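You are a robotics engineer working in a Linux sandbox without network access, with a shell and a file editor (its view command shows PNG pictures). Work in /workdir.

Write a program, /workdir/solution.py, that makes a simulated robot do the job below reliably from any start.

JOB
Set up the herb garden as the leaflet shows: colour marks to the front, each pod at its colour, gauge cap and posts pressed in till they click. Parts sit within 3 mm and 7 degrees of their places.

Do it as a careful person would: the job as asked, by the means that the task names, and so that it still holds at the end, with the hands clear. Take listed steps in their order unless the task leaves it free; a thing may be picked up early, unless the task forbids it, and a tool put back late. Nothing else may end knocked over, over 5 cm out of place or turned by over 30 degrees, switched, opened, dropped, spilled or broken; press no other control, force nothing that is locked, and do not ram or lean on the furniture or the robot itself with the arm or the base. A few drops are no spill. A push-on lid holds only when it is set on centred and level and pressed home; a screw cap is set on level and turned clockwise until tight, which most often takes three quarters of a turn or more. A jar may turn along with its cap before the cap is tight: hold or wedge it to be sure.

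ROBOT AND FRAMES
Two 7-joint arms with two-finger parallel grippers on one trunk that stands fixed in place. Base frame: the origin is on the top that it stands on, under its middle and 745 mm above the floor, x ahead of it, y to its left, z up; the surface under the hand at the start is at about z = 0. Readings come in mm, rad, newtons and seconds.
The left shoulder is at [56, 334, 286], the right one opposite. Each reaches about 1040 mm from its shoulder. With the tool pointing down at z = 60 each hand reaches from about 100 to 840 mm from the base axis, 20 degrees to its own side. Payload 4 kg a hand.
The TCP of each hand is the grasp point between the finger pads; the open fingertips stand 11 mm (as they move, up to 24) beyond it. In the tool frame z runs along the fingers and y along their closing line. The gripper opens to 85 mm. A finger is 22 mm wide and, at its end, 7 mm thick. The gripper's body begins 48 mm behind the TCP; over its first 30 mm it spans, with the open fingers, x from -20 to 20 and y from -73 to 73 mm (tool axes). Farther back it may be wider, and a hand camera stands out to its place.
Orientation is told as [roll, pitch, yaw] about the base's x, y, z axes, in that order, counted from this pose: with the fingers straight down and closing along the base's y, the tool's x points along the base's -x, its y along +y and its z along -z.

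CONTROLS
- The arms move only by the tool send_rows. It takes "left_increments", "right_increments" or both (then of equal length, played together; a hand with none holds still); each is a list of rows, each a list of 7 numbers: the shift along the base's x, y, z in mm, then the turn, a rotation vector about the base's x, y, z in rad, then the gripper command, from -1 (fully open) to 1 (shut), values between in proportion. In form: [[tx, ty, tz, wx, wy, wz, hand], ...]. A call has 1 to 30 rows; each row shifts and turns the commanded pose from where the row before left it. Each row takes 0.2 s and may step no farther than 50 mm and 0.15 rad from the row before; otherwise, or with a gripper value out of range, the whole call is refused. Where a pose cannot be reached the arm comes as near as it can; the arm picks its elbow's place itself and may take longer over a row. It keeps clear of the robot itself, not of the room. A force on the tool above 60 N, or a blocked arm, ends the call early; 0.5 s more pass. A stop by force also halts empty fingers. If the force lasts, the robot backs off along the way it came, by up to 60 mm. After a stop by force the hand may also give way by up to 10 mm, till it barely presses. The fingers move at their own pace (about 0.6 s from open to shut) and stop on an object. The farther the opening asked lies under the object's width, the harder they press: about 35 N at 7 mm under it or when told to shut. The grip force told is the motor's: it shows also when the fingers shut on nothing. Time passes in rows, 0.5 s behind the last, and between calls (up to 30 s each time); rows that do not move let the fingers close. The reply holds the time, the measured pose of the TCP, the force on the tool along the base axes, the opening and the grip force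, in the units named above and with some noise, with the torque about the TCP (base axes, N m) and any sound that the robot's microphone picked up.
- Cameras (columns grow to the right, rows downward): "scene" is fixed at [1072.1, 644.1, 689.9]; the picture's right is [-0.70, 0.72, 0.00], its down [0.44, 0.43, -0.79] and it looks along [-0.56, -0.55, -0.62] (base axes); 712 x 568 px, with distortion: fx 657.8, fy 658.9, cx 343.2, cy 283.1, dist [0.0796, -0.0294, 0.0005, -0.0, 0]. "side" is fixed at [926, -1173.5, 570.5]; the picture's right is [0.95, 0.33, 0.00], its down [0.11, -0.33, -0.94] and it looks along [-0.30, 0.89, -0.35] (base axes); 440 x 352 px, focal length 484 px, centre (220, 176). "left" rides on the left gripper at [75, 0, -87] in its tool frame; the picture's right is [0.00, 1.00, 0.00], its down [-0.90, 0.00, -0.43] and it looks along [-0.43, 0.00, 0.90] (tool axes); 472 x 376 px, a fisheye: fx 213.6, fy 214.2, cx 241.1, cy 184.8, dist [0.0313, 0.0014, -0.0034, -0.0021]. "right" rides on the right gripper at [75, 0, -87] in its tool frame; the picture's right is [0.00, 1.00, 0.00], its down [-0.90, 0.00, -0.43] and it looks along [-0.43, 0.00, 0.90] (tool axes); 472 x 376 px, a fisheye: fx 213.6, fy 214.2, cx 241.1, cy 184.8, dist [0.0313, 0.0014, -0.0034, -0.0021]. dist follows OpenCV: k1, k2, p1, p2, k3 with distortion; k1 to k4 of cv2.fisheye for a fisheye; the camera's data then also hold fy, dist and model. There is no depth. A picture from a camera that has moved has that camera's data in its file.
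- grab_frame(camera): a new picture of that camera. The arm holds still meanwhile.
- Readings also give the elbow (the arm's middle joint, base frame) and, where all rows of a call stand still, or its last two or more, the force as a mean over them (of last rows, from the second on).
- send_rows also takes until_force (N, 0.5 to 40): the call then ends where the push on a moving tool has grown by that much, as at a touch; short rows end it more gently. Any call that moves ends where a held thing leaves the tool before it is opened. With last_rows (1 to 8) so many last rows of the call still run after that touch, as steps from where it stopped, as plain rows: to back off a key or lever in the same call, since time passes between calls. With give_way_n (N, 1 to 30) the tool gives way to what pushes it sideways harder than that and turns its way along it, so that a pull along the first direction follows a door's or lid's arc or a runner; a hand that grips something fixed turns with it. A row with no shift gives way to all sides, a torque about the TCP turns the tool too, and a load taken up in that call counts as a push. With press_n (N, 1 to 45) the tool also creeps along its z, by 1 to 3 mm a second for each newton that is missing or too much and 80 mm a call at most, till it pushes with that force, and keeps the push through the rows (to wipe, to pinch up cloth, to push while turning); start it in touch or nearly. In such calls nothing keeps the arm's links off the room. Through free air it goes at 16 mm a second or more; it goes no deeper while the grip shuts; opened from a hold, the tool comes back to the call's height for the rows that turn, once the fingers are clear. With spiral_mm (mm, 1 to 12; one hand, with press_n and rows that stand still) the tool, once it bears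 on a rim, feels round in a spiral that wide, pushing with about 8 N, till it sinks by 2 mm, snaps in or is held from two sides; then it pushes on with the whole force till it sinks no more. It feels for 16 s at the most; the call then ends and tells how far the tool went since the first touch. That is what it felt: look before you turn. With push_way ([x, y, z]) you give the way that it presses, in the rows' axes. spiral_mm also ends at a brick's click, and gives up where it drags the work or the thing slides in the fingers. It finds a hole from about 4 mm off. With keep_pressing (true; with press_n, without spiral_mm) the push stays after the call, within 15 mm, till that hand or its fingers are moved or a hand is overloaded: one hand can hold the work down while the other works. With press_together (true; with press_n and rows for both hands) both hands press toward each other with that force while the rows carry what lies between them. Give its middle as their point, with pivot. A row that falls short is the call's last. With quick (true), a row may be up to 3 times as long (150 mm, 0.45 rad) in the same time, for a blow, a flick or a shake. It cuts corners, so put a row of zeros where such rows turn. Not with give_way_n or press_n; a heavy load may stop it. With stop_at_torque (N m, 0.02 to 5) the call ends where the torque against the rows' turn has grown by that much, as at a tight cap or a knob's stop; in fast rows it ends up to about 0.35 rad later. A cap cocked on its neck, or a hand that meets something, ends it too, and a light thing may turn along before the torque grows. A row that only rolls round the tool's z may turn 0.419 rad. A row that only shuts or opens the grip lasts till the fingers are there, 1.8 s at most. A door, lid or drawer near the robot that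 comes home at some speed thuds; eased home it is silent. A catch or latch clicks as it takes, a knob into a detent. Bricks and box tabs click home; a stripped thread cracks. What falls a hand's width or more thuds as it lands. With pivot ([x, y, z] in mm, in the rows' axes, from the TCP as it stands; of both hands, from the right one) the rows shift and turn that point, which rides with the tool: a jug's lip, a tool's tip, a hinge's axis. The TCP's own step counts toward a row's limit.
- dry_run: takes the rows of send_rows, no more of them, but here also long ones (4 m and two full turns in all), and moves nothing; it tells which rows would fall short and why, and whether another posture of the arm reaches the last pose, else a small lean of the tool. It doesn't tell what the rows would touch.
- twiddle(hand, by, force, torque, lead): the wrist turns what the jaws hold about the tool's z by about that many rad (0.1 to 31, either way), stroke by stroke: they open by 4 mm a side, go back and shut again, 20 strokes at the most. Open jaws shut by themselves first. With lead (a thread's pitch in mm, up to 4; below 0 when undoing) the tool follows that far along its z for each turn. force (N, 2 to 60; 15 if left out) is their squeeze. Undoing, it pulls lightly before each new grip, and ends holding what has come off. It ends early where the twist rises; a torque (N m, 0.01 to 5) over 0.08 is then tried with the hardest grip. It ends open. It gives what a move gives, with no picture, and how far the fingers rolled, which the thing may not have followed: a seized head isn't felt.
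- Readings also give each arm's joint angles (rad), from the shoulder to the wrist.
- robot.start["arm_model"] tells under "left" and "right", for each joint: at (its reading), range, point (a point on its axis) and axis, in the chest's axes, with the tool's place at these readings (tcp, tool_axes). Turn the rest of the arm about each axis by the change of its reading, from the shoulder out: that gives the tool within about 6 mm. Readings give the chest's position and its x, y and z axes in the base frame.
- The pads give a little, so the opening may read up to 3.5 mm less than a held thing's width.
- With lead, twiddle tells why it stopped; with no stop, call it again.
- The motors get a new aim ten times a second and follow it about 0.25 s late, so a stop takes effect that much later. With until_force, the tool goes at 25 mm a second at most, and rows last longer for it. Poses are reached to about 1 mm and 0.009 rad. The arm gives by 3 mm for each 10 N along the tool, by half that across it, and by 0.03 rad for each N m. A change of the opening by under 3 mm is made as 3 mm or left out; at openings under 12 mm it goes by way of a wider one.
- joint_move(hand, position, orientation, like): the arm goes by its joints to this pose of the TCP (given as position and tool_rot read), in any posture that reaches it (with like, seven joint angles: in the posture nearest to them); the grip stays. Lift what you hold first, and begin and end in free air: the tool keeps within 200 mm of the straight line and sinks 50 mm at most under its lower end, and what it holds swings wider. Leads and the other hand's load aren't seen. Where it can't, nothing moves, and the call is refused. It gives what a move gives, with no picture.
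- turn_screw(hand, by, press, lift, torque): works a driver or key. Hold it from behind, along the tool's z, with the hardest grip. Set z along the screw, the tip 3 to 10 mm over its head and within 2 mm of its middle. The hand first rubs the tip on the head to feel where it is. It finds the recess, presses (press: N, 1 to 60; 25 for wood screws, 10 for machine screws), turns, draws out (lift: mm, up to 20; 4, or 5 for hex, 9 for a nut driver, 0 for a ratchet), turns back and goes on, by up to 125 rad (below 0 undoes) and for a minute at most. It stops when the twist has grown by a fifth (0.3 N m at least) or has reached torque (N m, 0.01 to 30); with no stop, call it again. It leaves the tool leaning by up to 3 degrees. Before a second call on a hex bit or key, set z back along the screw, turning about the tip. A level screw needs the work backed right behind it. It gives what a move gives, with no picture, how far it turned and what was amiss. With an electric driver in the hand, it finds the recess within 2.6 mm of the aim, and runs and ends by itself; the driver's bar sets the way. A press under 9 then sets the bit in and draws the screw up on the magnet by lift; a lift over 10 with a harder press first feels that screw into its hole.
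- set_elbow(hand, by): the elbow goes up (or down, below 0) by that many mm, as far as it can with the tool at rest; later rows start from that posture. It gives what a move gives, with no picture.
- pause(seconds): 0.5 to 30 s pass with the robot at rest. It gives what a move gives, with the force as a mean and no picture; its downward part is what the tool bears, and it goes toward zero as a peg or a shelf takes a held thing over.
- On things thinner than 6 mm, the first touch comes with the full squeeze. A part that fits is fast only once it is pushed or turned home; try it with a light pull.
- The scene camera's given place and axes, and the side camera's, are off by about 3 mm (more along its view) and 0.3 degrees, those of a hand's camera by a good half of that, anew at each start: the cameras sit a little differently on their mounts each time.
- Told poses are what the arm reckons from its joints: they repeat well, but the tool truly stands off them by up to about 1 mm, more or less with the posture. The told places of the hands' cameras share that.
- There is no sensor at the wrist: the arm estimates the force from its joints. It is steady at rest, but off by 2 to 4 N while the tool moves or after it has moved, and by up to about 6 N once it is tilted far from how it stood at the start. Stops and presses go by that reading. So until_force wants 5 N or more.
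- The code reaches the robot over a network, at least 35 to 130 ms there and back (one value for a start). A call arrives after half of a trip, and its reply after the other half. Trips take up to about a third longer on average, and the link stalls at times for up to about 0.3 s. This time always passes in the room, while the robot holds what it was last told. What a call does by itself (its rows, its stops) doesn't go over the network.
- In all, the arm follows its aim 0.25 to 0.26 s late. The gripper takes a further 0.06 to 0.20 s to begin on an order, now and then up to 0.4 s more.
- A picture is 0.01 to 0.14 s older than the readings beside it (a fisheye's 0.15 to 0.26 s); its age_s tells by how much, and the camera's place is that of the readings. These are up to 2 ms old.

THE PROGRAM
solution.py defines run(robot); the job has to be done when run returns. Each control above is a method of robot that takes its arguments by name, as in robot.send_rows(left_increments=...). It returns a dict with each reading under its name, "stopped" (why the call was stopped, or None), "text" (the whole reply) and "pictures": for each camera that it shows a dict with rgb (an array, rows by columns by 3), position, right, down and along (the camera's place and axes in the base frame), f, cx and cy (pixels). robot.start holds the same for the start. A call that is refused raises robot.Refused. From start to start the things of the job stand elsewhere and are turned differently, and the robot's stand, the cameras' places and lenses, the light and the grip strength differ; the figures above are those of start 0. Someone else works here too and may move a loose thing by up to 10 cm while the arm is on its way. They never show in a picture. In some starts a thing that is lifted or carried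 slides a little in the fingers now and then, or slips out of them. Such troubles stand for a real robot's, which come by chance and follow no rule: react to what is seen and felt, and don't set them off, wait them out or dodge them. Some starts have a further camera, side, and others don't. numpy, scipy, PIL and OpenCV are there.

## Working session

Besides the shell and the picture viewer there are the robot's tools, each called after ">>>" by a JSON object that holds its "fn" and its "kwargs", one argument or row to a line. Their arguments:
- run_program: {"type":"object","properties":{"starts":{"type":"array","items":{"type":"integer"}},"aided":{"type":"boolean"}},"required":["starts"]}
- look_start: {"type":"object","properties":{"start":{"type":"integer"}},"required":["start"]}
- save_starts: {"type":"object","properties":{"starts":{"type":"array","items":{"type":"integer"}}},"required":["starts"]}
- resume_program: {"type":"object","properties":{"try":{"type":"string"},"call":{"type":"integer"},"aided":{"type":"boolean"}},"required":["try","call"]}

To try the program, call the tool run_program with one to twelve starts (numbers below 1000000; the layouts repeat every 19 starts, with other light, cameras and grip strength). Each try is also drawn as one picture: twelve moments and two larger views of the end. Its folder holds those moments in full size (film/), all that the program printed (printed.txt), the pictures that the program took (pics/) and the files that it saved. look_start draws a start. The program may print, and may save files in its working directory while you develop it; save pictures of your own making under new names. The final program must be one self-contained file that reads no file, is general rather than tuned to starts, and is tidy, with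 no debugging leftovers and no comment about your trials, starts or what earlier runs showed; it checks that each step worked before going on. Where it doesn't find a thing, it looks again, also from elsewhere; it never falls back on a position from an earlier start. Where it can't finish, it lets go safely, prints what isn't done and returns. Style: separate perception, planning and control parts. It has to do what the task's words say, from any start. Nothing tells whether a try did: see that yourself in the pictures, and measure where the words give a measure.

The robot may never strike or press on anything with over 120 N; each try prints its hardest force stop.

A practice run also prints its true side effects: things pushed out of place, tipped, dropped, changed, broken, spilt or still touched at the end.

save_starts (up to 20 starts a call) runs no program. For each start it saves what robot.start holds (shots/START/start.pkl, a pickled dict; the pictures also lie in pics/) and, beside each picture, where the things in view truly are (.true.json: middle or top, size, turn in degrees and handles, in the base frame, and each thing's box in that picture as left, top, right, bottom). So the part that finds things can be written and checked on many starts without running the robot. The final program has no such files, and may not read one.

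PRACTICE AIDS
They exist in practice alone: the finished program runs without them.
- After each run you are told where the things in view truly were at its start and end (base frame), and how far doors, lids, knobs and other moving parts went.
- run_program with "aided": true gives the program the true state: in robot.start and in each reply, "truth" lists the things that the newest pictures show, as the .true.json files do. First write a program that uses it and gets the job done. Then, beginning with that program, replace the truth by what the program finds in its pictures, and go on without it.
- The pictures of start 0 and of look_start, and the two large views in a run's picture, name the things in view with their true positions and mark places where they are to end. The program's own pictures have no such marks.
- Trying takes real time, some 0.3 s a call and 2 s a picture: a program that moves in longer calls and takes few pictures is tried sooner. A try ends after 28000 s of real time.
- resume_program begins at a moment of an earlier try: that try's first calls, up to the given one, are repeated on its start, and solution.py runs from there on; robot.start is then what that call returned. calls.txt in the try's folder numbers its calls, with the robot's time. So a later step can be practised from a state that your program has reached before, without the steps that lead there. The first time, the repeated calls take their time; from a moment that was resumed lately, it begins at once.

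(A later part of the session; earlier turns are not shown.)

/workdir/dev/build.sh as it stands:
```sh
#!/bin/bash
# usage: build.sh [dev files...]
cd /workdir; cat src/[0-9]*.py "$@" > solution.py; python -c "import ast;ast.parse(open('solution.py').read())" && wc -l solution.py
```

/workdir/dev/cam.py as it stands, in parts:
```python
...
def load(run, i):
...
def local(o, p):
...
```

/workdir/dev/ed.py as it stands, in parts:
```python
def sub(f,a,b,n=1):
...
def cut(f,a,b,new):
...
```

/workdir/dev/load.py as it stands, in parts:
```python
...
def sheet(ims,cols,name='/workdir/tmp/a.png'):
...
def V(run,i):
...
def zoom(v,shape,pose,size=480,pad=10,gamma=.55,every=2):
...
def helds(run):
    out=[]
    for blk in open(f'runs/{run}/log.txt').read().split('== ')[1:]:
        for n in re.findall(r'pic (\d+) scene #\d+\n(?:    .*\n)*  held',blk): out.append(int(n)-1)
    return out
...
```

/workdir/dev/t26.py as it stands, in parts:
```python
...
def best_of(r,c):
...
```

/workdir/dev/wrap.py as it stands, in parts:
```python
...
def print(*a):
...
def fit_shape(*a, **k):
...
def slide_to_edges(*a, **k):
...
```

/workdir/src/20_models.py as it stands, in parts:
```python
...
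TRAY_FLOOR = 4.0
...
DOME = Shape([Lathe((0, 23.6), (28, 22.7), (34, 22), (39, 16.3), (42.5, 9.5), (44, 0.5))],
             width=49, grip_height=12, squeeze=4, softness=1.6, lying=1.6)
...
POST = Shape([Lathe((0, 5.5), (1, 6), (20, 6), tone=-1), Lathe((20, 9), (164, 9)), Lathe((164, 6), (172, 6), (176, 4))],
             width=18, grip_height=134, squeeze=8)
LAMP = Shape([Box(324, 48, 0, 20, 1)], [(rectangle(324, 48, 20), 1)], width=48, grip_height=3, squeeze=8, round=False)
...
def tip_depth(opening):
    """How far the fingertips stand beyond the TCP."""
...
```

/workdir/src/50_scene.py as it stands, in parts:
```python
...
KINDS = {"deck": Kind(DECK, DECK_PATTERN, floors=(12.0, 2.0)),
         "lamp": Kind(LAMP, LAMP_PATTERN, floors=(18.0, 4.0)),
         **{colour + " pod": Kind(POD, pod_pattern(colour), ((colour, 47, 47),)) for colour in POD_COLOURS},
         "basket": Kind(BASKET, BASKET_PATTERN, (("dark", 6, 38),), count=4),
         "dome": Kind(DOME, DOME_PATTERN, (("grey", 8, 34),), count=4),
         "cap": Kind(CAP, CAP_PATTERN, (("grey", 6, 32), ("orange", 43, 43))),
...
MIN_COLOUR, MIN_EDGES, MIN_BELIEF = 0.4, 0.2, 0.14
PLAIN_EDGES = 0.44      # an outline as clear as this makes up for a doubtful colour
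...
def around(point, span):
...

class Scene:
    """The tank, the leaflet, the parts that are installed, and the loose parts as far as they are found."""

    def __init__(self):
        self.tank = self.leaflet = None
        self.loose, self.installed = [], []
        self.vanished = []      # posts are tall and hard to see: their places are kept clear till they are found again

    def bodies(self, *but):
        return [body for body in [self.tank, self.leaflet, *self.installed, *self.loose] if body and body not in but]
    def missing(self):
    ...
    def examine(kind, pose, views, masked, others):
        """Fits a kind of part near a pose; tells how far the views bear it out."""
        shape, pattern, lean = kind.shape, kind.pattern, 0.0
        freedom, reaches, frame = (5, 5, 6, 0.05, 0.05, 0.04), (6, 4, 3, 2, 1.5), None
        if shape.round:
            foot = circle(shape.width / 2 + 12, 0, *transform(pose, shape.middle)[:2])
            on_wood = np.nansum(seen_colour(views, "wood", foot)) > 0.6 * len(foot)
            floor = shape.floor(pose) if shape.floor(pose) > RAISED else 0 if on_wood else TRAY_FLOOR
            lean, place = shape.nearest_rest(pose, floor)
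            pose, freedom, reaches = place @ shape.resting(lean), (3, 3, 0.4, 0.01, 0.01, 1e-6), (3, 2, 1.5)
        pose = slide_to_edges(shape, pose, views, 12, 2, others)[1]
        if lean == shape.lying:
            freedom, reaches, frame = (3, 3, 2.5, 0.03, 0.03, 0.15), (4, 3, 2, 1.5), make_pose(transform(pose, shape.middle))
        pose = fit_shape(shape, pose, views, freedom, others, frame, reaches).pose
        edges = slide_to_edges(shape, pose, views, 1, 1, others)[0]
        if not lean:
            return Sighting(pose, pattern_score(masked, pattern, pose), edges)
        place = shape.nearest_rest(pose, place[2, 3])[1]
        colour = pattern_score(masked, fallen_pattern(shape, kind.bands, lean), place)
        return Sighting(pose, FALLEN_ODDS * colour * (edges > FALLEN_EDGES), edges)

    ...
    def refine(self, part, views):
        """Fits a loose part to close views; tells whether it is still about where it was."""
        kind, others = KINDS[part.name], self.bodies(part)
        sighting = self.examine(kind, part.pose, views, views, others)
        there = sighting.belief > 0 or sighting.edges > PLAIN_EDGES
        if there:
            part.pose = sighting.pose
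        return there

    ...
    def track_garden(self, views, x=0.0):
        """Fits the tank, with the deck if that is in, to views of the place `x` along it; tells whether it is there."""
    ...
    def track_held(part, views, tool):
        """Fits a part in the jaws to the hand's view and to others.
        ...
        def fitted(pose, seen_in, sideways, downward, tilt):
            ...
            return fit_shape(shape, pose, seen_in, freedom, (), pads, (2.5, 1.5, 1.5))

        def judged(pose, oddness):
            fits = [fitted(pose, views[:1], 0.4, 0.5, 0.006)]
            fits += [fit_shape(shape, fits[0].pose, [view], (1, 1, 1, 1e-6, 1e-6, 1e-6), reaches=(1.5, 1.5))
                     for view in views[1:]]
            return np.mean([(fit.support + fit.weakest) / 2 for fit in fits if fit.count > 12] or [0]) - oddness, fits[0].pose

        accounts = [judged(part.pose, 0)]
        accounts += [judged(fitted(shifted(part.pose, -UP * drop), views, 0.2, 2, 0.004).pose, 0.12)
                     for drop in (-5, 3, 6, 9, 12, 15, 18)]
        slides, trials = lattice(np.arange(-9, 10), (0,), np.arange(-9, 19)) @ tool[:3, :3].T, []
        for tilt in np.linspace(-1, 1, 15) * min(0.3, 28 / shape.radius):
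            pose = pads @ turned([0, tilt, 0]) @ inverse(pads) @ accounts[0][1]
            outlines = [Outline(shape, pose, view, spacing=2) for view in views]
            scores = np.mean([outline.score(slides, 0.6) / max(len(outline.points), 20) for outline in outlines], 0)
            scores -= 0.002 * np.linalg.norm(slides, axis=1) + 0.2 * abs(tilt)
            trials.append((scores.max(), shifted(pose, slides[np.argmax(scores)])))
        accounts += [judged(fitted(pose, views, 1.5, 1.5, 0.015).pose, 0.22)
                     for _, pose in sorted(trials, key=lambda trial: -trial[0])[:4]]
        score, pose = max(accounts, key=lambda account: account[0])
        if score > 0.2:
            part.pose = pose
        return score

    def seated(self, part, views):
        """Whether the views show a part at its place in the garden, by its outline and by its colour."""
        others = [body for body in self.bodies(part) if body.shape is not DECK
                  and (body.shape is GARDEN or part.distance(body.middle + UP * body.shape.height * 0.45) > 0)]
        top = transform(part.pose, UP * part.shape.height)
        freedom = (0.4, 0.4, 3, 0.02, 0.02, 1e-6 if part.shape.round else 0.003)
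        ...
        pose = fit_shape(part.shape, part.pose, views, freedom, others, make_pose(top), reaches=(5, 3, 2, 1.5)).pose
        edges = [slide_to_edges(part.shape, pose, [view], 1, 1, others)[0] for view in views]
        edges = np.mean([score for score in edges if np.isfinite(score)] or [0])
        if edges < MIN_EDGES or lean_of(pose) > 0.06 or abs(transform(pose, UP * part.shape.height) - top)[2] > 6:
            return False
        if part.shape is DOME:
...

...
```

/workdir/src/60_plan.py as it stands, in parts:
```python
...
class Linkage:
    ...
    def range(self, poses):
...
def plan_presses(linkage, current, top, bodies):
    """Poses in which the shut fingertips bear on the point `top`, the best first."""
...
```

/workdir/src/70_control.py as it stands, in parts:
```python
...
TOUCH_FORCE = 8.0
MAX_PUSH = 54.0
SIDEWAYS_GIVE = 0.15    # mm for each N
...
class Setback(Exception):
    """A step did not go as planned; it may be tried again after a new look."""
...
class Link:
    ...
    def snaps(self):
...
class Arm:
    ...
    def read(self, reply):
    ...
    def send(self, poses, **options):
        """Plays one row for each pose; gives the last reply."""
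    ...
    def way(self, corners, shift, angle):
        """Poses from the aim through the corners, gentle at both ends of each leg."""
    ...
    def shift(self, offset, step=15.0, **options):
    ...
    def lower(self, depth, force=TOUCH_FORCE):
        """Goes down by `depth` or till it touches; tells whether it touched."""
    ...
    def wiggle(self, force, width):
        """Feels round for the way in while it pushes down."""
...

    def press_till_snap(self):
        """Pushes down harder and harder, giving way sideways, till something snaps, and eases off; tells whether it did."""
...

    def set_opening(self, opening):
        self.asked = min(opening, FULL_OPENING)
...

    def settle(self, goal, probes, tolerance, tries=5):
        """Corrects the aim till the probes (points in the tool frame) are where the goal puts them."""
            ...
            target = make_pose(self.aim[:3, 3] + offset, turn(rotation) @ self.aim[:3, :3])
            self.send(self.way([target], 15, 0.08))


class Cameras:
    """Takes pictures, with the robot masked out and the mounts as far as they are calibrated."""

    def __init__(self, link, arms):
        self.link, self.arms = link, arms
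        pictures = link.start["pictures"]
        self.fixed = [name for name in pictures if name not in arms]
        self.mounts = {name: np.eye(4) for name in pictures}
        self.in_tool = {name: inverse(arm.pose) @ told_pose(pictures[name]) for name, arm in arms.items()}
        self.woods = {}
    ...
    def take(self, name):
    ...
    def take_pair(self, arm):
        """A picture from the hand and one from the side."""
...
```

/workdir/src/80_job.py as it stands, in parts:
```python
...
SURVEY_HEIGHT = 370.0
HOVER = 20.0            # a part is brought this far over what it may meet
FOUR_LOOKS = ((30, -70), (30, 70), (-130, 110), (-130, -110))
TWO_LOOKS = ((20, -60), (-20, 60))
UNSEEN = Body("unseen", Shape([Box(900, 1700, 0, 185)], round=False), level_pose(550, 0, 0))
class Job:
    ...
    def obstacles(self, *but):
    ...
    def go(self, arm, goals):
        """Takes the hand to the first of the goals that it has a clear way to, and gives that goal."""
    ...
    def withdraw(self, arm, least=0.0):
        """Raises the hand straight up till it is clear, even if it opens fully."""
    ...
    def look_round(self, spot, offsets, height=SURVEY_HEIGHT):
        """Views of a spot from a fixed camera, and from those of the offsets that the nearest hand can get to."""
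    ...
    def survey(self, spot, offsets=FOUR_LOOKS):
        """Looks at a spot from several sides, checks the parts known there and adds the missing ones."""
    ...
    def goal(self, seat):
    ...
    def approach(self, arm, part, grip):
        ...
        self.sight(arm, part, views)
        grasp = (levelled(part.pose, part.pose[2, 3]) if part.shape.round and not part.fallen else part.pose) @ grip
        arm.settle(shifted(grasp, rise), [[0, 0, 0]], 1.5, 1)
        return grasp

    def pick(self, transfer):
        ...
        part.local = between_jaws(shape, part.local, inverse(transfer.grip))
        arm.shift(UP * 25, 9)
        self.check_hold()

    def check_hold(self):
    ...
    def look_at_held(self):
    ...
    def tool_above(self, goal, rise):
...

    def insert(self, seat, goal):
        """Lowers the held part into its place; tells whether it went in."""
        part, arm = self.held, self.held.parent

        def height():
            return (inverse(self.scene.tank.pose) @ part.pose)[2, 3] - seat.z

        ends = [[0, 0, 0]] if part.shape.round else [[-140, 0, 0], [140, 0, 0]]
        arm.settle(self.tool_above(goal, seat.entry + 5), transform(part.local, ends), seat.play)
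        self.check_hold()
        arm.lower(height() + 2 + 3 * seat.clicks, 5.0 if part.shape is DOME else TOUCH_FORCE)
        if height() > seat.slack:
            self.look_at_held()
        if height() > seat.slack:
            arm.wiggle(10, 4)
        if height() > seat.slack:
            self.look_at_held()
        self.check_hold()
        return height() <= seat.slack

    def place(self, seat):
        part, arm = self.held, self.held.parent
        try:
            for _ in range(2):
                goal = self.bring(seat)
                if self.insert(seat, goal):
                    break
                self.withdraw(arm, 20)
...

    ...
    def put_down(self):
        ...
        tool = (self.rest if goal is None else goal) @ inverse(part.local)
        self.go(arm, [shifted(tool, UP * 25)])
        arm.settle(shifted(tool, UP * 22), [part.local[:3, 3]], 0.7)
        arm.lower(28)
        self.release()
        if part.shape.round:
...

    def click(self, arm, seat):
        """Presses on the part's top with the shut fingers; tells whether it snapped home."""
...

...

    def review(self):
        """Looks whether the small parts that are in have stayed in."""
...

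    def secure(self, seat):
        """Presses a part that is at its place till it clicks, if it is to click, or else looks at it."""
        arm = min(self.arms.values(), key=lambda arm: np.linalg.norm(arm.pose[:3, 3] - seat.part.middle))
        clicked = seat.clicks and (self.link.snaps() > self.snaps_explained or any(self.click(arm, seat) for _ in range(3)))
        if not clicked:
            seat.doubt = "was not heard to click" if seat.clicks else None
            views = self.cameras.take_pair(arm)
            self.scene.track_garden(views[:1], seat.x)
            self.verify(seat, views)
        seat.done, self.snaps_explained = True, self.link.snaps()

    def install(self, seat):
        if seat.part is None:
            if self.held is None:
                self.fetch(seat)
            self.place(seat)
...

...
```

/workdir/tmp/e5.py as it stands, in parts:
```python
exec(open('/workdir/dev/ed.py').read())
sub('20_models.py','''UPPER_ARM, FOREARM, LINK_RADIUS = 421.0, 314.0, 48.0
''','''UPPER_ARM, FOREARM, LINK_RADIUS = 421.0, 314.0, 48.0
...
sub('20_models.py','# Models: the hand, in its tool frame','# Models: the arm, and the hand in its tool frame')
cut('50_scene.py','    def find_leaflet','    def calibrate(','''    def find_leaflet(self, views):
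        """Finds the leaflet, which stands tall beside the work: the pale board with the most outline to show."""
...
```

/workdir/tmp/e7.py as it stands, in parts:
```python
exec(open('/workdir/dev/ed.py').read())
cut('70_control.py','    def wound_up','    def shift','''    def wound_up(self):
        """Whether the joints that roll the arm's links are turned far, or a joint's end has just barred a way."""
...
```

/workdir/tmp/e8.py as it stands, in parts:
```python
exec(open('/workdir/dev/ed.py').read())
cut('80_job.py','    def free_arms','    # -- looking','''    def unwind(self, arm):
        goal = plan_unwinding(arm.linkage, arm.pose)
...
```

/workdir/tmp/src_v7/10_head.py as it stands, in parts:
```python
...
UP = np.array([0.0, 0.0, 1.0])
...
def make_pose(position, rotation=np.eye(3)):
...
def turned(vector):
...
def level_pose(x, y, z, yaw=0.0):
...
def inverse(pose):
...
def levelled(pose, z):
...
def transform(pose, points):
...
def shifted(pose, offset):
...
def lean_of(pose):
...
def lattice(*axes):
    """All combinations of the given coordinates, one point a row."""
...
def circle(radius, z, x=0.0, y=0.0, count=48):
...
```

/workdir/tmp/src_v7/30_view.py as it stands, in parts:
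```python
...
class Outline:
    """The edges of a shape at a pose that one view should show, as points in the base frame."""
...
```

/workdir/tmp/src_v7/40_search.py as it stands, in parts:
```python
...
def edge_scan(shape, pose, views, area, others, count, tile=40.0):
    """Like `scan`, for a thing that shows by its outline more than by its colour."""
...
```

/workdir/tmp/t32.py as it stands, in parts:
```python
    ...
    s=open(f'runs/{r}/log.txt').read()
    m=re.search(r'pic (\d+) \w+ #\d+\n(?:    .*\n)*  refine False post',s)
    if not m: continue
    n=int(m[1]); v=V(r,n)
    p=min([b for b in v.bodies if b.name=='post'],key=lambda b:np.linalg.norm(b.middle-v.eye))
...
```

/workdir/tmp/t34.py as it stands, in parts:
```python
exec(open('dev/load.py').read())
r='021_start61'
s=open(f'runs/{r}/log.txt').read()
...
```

View /workdir/tmp/a.png

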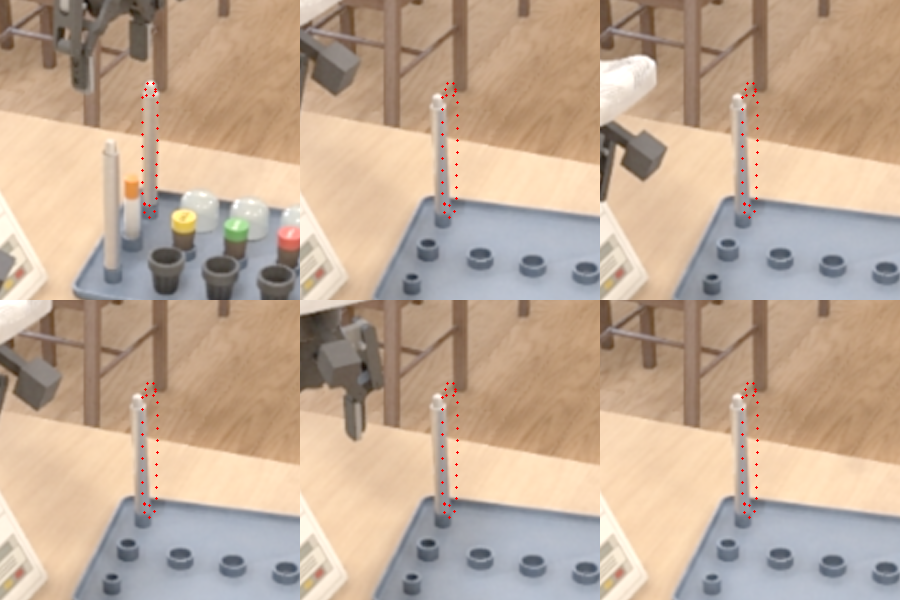

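```bash
cd /workdir && cp -r src tmp/src_v8 && cat > tmp/e1.py <<'E'
exec(open('dev/ed.py').read())
sub('20_models.py','width=18, grip_height=134, squeeze=8','width=18, grip_height=120, squeeze=8')
# lift
sub('80_job.py','''HOVER = 20.0            # a part is brought this far over what it may meet
''','''HOVER = 20.0            # a part is brought this far over what it may meet
LIFT = 55.0             # and is taken straight up by this much, well clear of its sleeve in the tray
''')
sub('80_job.py','arm.shift(UP * 25, 9)','arm.shift(UP * LIFT, 9)')
sub('80_job.py','''        self.go(arm, [shifted(tool, UP * 25)])
        arm.settle(shifted(tool, UP * 22), [part.local[:3, 3]], 0.7)
        arm.lower(28)
''','''        self.go(arm, [shifted(tool, UP * rise) for rise in (LIFT, 28)])
        arm.descend(shifted(tool, UP * 25), [part.local[:3, 3]], 0.7)
        arm.lower(31)
''')
sub('80_job.py','''        grasp = (levelled(part.pose, part.pose[2, 3]) if part.shape.round and not part.fallen else part.pose) @ grip
''','''        upright = part.shape.round and lean_of(part.pose) < 0.04
        grasp = (levelled(part.pose, part.pose[2, 3]) if upright else part.pose) @ grip
''')
cut('80_job.py','    def insert(self','    def place(self','''    def insert(self, seat, goal):
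        """Lowers the held part into its place; tells whether it went in."""
        part, arm = self.held, self.held.parent

        def miss():
            return (inverse(self.scene.tank.pose) @ part.pose - goal)[:3, 3]

        def is_in():
            beside = part.shape.round and np.hypot(*miss()[:2]) > 8
            return (miss()[2] <= seat.slack and not beside) or (seat.clicks and self.clicked())

        ends = [[0, 0, 0]] if part.shape.round else [[-140, 0, 0], [140, 0, 0]]
        free = arm.descend(self.tool_above(goal, seat.entry + 5), transform(part.local, ends), seat.play)
        self.check_hold()
        if not free:
            return False
        arm.lower(miss()[2] + 2 + 3 * seat.clicks, 5.0 if part.shape is DOME else TOUCH_FORCE)
        if not is_in():
            self.look_at_held()
        if not is_in() and np.hypot(*miss()[:2]) < 8:
            arm.wiggle(10, 4)
            if not is_in():
                self.look_at_held()
        self.check_hold()
        return is_in()

''')
cut('80_job.py','    def click(self','    def review(self','''    def clicked(self):
        return self.link.snaps() > self.snaps_explained

    def click(self, arm, seat):
        """Presses on the part's top with the shut fingers till it snaps home; tells whether they met it."""
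        self.scene.track_garden([self.cameras.take(arm.name)], seat.x)
        top = transform(seat.part.pose, UP * seat.part.shape.height)
        presses = plan_presses(arm.linkage, arm.pose, top, self.obstacles(seat.part))
        arm.set_opening(0)
        over = self.go(arm, [shifted(press, UP * 12) for press in presses])
        arm.settle(over, [UP * tip_depth(0)], 1.0, 2)
        arm.lower(17)
        met = arm.press_till(self.clicked)
        self.withdraw(arm, 25)
        return met

    def verify(self, seat, views, likely=True):
        """Checks that the part is at its place, if need be from other sides; if it is not, searches for it.

        A part that is seen nowhere is taken to be there still, if that is `likely`.
        """
        scene, part = self.scene, seat.part
        if scene.seated(part, views):
            return
        views = self.look_round(part.middle, TWO_LOOKS, 220)
        scene.track_garden(views[:-1], seat.x)
        if scene.seated(part, views):
            return
        scene.installed.remove(part)
        self.survey(part.middle)
        if part.name not in scene.missing() or not likely:
            seat.part, seat.done = None, False
            raise Setback(f"the {part.name} did not stay at its place")
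        scene.installed.append(part)
        seat.doubt = "is not plainly seen at its place"

''')
cut('80_job.py','    def secure(self','    def install(self','''    def secure(self, seat):
        """Presses a part that is at its place till it clicks, if it is to click, or else looks at it."""
        arm = min(self.arms.values(), key=lambda arm: np.linalg.norm(arm.pose[:3, 3] - seat.part.middle))
        met = True
        for _ in range(3):
            if seat.clicks and not self.clicked():
                met = self.click(arm, seat)
        if not (seat.clicks and self.clicked()):
            seat.doubt = "was not heard to click" if seat.clicks else None
            views = self.cameras.take_pair(arm)
            self.scene.track_garden(views[:1], seat.x)
            self.verify(seat, views, met)
        seat.done, self.snaps_explained = True, self.link.snaps()

''')
cut('70_control.py','    def press_till_snap','    def set_opening','''    def press_till(self, done):
        """Pushes down harder and harder, giving way sideways, till `done()`, and eases off; tells whether it met anything."""
        start, level, met = self.aim, self.pose[2, 3], False
        for _ in range(12):
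            if done() or self.force[2] > MAX_PUSH - 3 or self.pose[2, 3] < level - 10:
                break
            push = UP * np.clip(0.3 * (MAX_PUSH - self.force[2]), 2, 7)
            reply = self.shift(SIDEWAYS_GIVE * self.force * [1, 1, 0] * (self.force[2] > TOUCH_FORCE) - push, 3.0)
            met = met or self.force[2] > 2 * TOUCH_FORCE
            if reply["stopped"]:
                break
        self.shift((start - self.aim)[:3, 3] + UP * 3, 8.0)
        return met or done()

''')
sub('70_control.py','''            self.send(self.way([target], 15, 0.08))

''','''            self.send(self.way([target], 15, 0.08))

    def descend(self, goal, probes, tolerance):
        """Lines up over the goal, feels its way down and settles there; tells whether the way was free."""
        depth = max(self.pose[2, 3] - goal[2, 3], 0)
        self.settle(shifted(goal, UP * depth), probes, 2.0, 1)
        if self.lower(max(self.pose[2, 3] - goal[2, 3], 0)):
            return False
        self.settle(goal, probes, tolerance)
        return True

''')
# perception
sub('50_scene.py','''        accounts = [judged(part.pose, 0)]
''','''        accounts, scale = [judged(part.pose, 0)], 1.5 if shape is POST else 1.0
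''')
sub('50_scene.py','shifted(part.pose, -UP * drop)','shifted(part.pose, -UP * drop * scale)')
sub('50_scene.py','(0,), np.arange(-9, 19)) @','(0,), np.arange(-9, 19) * scale) @')
sub('50_scene.py','''        if not lean:
            return Sighting''','''        if shape is POST and not lean:
            edges, pose = leaning_in_sleeve(edges, pose, views, others)
        if not lean:
            return Sighting''')
sub('50_scene.py','''class Scene:
''','''def leaning_in_sleeve(edges, pose, views, others):
    """For a post with this edge score and upright pose: both anew if the views plainly show it leaning."""
    middle = make_pose(transform(pose, POST.middle))
    trials = [slide_to_edges(POST, middle @ turned(tilt) @ inverse(middle) @ pose, views, 12, 2, others)
              for tilt in circle(0.09, 0, count=10)]
    for _, trial in best_of(trials, 1):
        trial = fit_shape(POST, trial, views, (2, 2, 0.4, 0.02, 0.02, 1e-6), others, middle, (3, 2, 1.5)).pose
        score = slide_to_edges(POST, trial, views, 1, 1, others)[0]
        if score > edges + 0.08:
            return score, trial
    return edges, pose


class Scene:
''')
sub('50_scene.py','''        there = sighting.belief > 0 or sighting.edges > PLAIN_EDGES
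''','''        unmoved_post = part.shape is POST and np.linalg.norm((sighting.pose - part.pose)[:3, 3]) < 3
        there = sighting.belief > 0 or sighting.edges > (MIN_EDGES if unmoved_post else PLAIN_EDGES)
''')
E
python3 tmp/e1.py && cat > tmp/t35.py <<'E'
exec(open('dev/load.py').read())
r='021_start61'
vs=[V(r,n) for n in range(132,137)]
others=vs[0].bodies
for p in edge_scan(POST,level_pose(0,0,TRAY_FLOOR),vs,around([386,423],120),others,3):
    sg=Scene.examine(KINDS['post'],p,vs,vs,others); print(sg.pose[:3,3].round(1),sg.pose[:3,2].round(3),round(sg.colour,2),round(sg.edges,2),round(sg.belief,2))
import os
for d in sorted(glob.glob('runs/019_*')+glob.glob('runs/021_*')):
    r=d[5:]; s=open(d+'/log.txt').read(); out=[]
    for blk in s.split('== ')[1:]:
        if not blk.startswith('post'): continue
        ns=[int(n) for n in re.findall(r'pic (\d+) \w+ #\d+\n(?:    .*\n)*  refine \w+ post',blk)]
        vs=[]
        for n in ns[:2]:
            v=V(r,n); vs.append(v)
            p=min([b for b in v.bodies if b.name=='post'],key=lambda b:np.linalg.norm((b.middle-v.eye)[:2]))
            if p.fallen: continue
            sg=Scene.examine(KINDS['post'],p.pose,vs,vs,[b for b in v.bodies if b is not p])
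            out.append(f"{sg.edges:.2f}/{lean_of(sg.pose):.2f}/{np.linalg.norm((sg.pose-p.pose)[:3,3]):.0f}"+('' if sg.belief else '*'))
    print(r,' '.join(out))
E
python3 tmp/t35.py
```

```text
[385.3 389.8   4. ] [-0. -0.  1.] 0.67 0.2 0.0
[385.  389.3   4. ] [-0. -0.  1.] 0.67 0.2 0.0
[385.  389.9   4. ] [-0. -0.  1.] 0.66 0.2 0.0
019_start47 0.47/0.00/0 0.33/0.00/2 0.13/0.00/7* 0.40/0.00/4 0.24/0.00/4
019_start48 0.42/0.00/1 0.33/0.00/1 0.49/0.00/1 0.40/0.00/1
019_start49 0.50/0.00/1 0.37/0.00/0 0.56/0.00/1 0.39/0.00/0
019_start50 0.47/0.00/2 0.33/0.00/1 0.38/0.00/0 0.34/0.00/1
019_start51 0.48/0.00/0 0.41/0.00/0 0.51/0.00/2 0.33/0.00/0
019_start52 0.48/0.00/0 0.33/0.00/0 0.50/0.00/0 0.33/0.00/0
019_start53 
019_start54 0.38/0.00/3 0.34/0.00/3 0.47/0.00/1 0.29/0.00/0* 0.40/0.00/0 0.38/0.00/0
019_start55 
019_start56 0.50/0.00/1 0.40/0.00/0 0.42/0.00/1 0.30/0.00/0
019_start57 0.52/0.00/1 0.36/0.00/0 0.51/0.00/1 0.27/0.00/0* 0.51/0.00/0 0.33/0.00/0
019_start58 0.48/0.00/1 0.33/0.00/0 0.42/0.00/1 0.41/0.00/0
021_start53 0.48/0.00/0 0.38/0.00/0 0.48/0.00/0 0.38/0.00/0
021_start55 0.45/0.00/1 0.35/0.00/0 0.51/0.00/2 0.33/0.00/2
021_start59 0.51/0.00/0 0.42/0.00/0 0.40/0.00/1 0.35/0.00/0
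021_start61 0.55/0.00/1 0.34/0.00/0 0.27/0.00/13* 0.54/0.00/2 0.41/0.09/14
021_start62 0.45/0.00/0 0.35/0.00/0 0.50/0.00/1 0.37/0.00/0
021_start63 0.47/0.00/1 0.41/0.00/0 0.45/0.00/1 0.28/0.00/0*
021_start64 0.56/0.00/2 0.46/0.00/0 0.45/0.00/2 0.35/0.00/0
021_start68 0.48/0.00/0 0.26/0.00/0* 0.52/0.00/1 0.33/0.00/0 0.34/0.00/1 0.35/0.00/0
021_start70 0.53/0.00/0 0.30/0.00/0 0.48/0.00/1 0.28/0.00/0
021_start72 0.47/0.00/1 0.35/0.00/0 0.48/0.00/0 0.34/0.00/0
021_start73 0.51/0.00/2 0.36/0.00/2 0.41/0.01/1 0.40/0.00/1
021_start75 0.52/0.00/2 0.41/0.00/0 0.52/0.00/1 0.32/0.00/0
```

```bash
cd /workdir && grep -h "seated .* lamp" runs/01[6-9]_*/log.txt runs/02*/log.txt | sed -E 's/.*seated (\w+) lamp colour \S+ edge (\[[^]]*\]).*/\1 \2/' | tr '\n' ' '
```

```text
True [0.61, 0.52] True [0.62, 0.62] True [0.61, 0.64] True [0.68, 0.64] True [0.57, 0.63] True [0.62, 0.42] True [0.6, 0.66] True [0.68, 0.64] True [0.66, 0.67] True [0.62, 0.72] True [0.53, 0.56] True [0.61, 0.64, 0.71] True [0.64, 0.71] True [0.63, 0.64, 0.7] True [0.63, 0.7] True [0.51, 0.57] True [0.61, 0.7] True [0.54, 0.7] True [0.65, 0.57] True [0.52, 0.69] True [0.58, 0.57] True [0.57, 0.54] True [0.63, 0.62] True [0.66, 0.65] True [0.53, 0.62] True [0.63, 0.61] True [0.55, 0.5] True [0.58, 0.39] True [0.56, 0.56] True [0.65, 0.56] True [0.52, 0.07] True [0.65, 0.45] True [0.63, 0.55] True [0.58, 0.71] True [0.64, 0.58] True [0.65, 0.48] True [0.64, 0.65] True [0.7, 0.65] True [0.58, 0.61] 
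```

```bash
cd /workdir && cat > tmp/t36.py <<'E'
exec(open('dev/load.py').read())
r='021_start61'
vs=[V(r,n) for n in range(132,137)]
others=vs[0].bodies
pose=level_pose(385.3,389.8,4)
middle = make_pose(transform(pose, POST.middle))
for a in (0.05,0.09,0.13):
  res=[]
  for tilt in circle(a, 0, count=10):
    e,t=slide_to_edges(POST, middle @ turned(tilt) @ inverse(middle) @ pose, vs, 12, 2, others); res.append((e,t))
  e,t=max(res,key=lambda x:x[0])
  f=fit_shape(POST, t, vs, (2, 2, 0.4, 0.02, 0.02, 1e-6), others, middle, (3, 2, 1.5))
  print(a,np.round([x[0] for x in res],2),f.pose[:3,3].round(1),f.pose[:3,2].round(3),round(f.support,2),round(slide_to_edges(POST,f.pose,vs,1,1,others)[0],2),[round(slide_to_edges(POST,f.pose,[v],1,1,others)[0],2) for v in vs])
sheet([zoom(v,POST,f.pose,size=380,pad=25) for v in vs],3)
E
python3 tmp/t36.py
```

```text
0.05 [0.23 0.17 0.14 0.12 0.12 0.14 0.16 0.18 0.17 0.25] [387.8 396.3   4.1] [-0.02 -0.04  1.  ] 0.6 0.26 [np.float64(0.24), np.float64(0.25), np.float64(0.29), np.float64(0.26), np.float64(0.39)]
0.09 [0.22 0.17 0.13 0.13 0.12 0.12 0.16 0.15 0.14 0.21] [385.7 402.8   4.4] [-0.01 -0.09  1.  ] 0.75 0.25 [np.float64(0.33), np.float64(0.35), np.float64(0.3), np.float64(0.2), np.float64(0.35)]
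0.13 [0.25 0.14 0.14 0.12 0.12 0.09 0.15 0.11 0.1  0.15] [384.8 406.7   4.7] [ 0.   -0.12  0.99] 0.65 0.25 [np.float64(0.29), np.float64(0.33), np.float64(0.36), np.float64(0.18), np.float64(0.33)]
```

```bash
cd /workdir && python3 - <<'E'
exec(open('dev/ed.py').read())
sub('50_scene.py','if score > edges + 0.08:','if score > 1.2 * edges:')
sub('50_scene.py','''        edges = [slide_to_edges(part.shape, pose, [view], 1, 1, others)[0] for view in views]
        edges = np.mean([score for score in edges if np.isfinite(score)] or [0])
''','''        edges = [slide_to_edges(part.shape, pose, [view], 1, 1, others)[0] for view in views]
        edges = (min if part.shape is LAMP else np.mean)([score for score in edges if np.isfinite(score)] or [0])
''')
E
python3 tmp/t35.py | awk 'NR<=3 || /0\.0[3-9]\/|0\.1[0-9]\/[0-9]+\*? |_start61/'; cat > tmp/t37.py <<'E'
exec(open('dev/load.py').read())
for r,n,h in (('021_start61',112,'left'),('021_start61',114,'left')):
    vs=[V(r,n),V(r,n+1)]; p=vs[0].held; tool=vs[0].tools[h][0]; L=inverse(tool)@p.pose
    t=time.time(); s=Scene.track_held(p,vs,tool); print(round(s,2),(inverse(tool)@p.pose)[:3,3].round(1),(inverse(tool)@p.pose)[:3,2].round(3),round(time.time()-t,1))
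E
python3 tmp/t37.py
```

```text
[385.7 402.8   4.4] [-0.01 -0.09  1.  ] 0.76 0.25 0.19
[385.7 402.7   4.4] [-0.01 -0.09  1.  ] 0.76 0.25 0.19
[385.6 402.8   4.4] [-0.01 -0.09  1.  ] 0.76 0.25 0.19
019_start47 0.47/0.00/0 0.33/0.00/2 0.18/0.09/18* 0.40/0.00/4 0.24/0.00/4
021_start61 0.55/0.00/1 0.34/0.00/0 0.27/0.00/13* 0.54/0.00/2 0.41/0.09/14
0.31 [ -0.6  -0.1 158.3] [ 0. -0. -1.] 0.7
0.4 [  9.6  -1.  158. ] [-0.05  0.   -1.  ] 0.7
```

```bash
cd /workdir && python3 - <<'E'
exec(open('dev/ed.py').read())
cut('50_scene.py','        accounts, scale =','        accounts += [judged(fitted(pose, views, 1.5','''        sways, sinks = ((0, -0.05, 0.05), np.arange(-21, 28, 1.5)) if shape is POST else ((0,), np.arange(-9, 19))
        accounts = [judged(part.pose, 0)]
        accounts += [judged(fitted(shifted(part.pose, -UP * drop), views, 0.2, 2, 0.004).pose, 0.12)
                     for drop in (-5, *np.arange(3, sinks[-1] + 1, 3))]
        slides, trials = lattice(np.arange(-9, 10), (0,), sinks) @ tool[:3, :3].T, []
        for tilt in lattice(sways, np.linspace(-1, 1, 15) * min(0.3, 28 / shape.radius), (0,)):
            pose = pads @ turned(tilt) @ inverse(pads) @ accounts[0][1]
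            outlines = [Outline(shape, pose, view, spacing=2) for view in views]
            scores = np.mean([outline.score(slides, 0.6) / max(len(outline.points), 20) for outline in outlines], 0)
            scores -= 0.002 * np.linalg.norm(slides, axis=1) + 0.2 * np.linalg.norm(tilt)
            trials.append((scores.max(), shifted(pose, slides[np.argmax(scores)])))
''')
E
python3 tmp/t37.py; cat > tmp/t38.py <<'E'
exec(open('dev/load.py').read())
for d in sorted(glob.glob('runs/019_*')+glob.glob('runs/021_*')):
    r=d[5:]; out=[]
    for n in helds(r):
        v=V(r,n)
        if v.held is None or v.held.name!='post': continue
        vs=[v,V(r,n+1)]; p=v.held; tool=v.tools[v.name][0]; L=inverse(tool)@p.pose
        s=Scene.track_held(p,vs,tool); M=inverse(tool)@p.pose
        mv=(M-L)[:3,3]
        out.append(f"{s:.2f}"+(f" {n}:{mv.round().tolist()}" if np.linalg.norm(mv)>2 else ''))
    print(r,' | '.join(out))
E
python3 tmp/t38.py
```

```text
0.51 [ 14.   -8.4 175.6] [-0.09  0.05 -0.99] 1.3
0.42 [ 10.6  -0.5 139.8] [-0.07  0.   -1.  ] 1.3
019_start47 0.35 119:[14.0, -1.0, 10.0] | 0.55 | 0.49 | 0.45 125:[-5.0, -1.0, -3.0] | 0.33 | 0.37 | 0.43 | 0.45
019_start48 0.62 | 0.75
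019_start49 0.54 119:[1.0, 1.0, -4.0] | 0.66
019_start50 0.58 112:[0.0, -1.0, -4.0] | 0.47
019_start51 0.63 | 0.70
019_start52 0.57 | 0.59
019_start53 
019_start54 0.61 | 0.50 140:[1.0, -0.0, -3.0]
019_start55 
019_start56 0.65 | 0.62
019_start57 0.63 | 0.56
019_start58 0.65 | 0.73
021_start53 0.68 | 0.74
021_start55 0.57 | 0.56 | 0.67
021_start59 0.66 116:[0.0, -0.0, -3.0] | 0.68
021_start61 0.51 112:[15.0, -8.0, 17.0] | 0.42 114:[11.0, -0.0, -18.0] | 0.49 257:[5.0, -1.0, -1.0]
021_start62 0.68 | 0.71
021_start63 0.75 | 0.59
021_start64 0.69 | 0.70
021_start68 0.66 | 0.73
021_start70 0.72 | 0.60
021_start72 0.80 | 0.62 126:[0.0, -0.0, -3.0]
021_start73 0.69 | 0.68
021_start75 0.66 | 0.62
```

```bash
cd /workdir && cat dev/cfg.json && dev/build.sh dev/wrap.py && python3 -c "import ast;ast.parse(open('solution.py').read())" && grep -n "press_till_snap" solution.py
```

```text
{}
2465 solution.py
```

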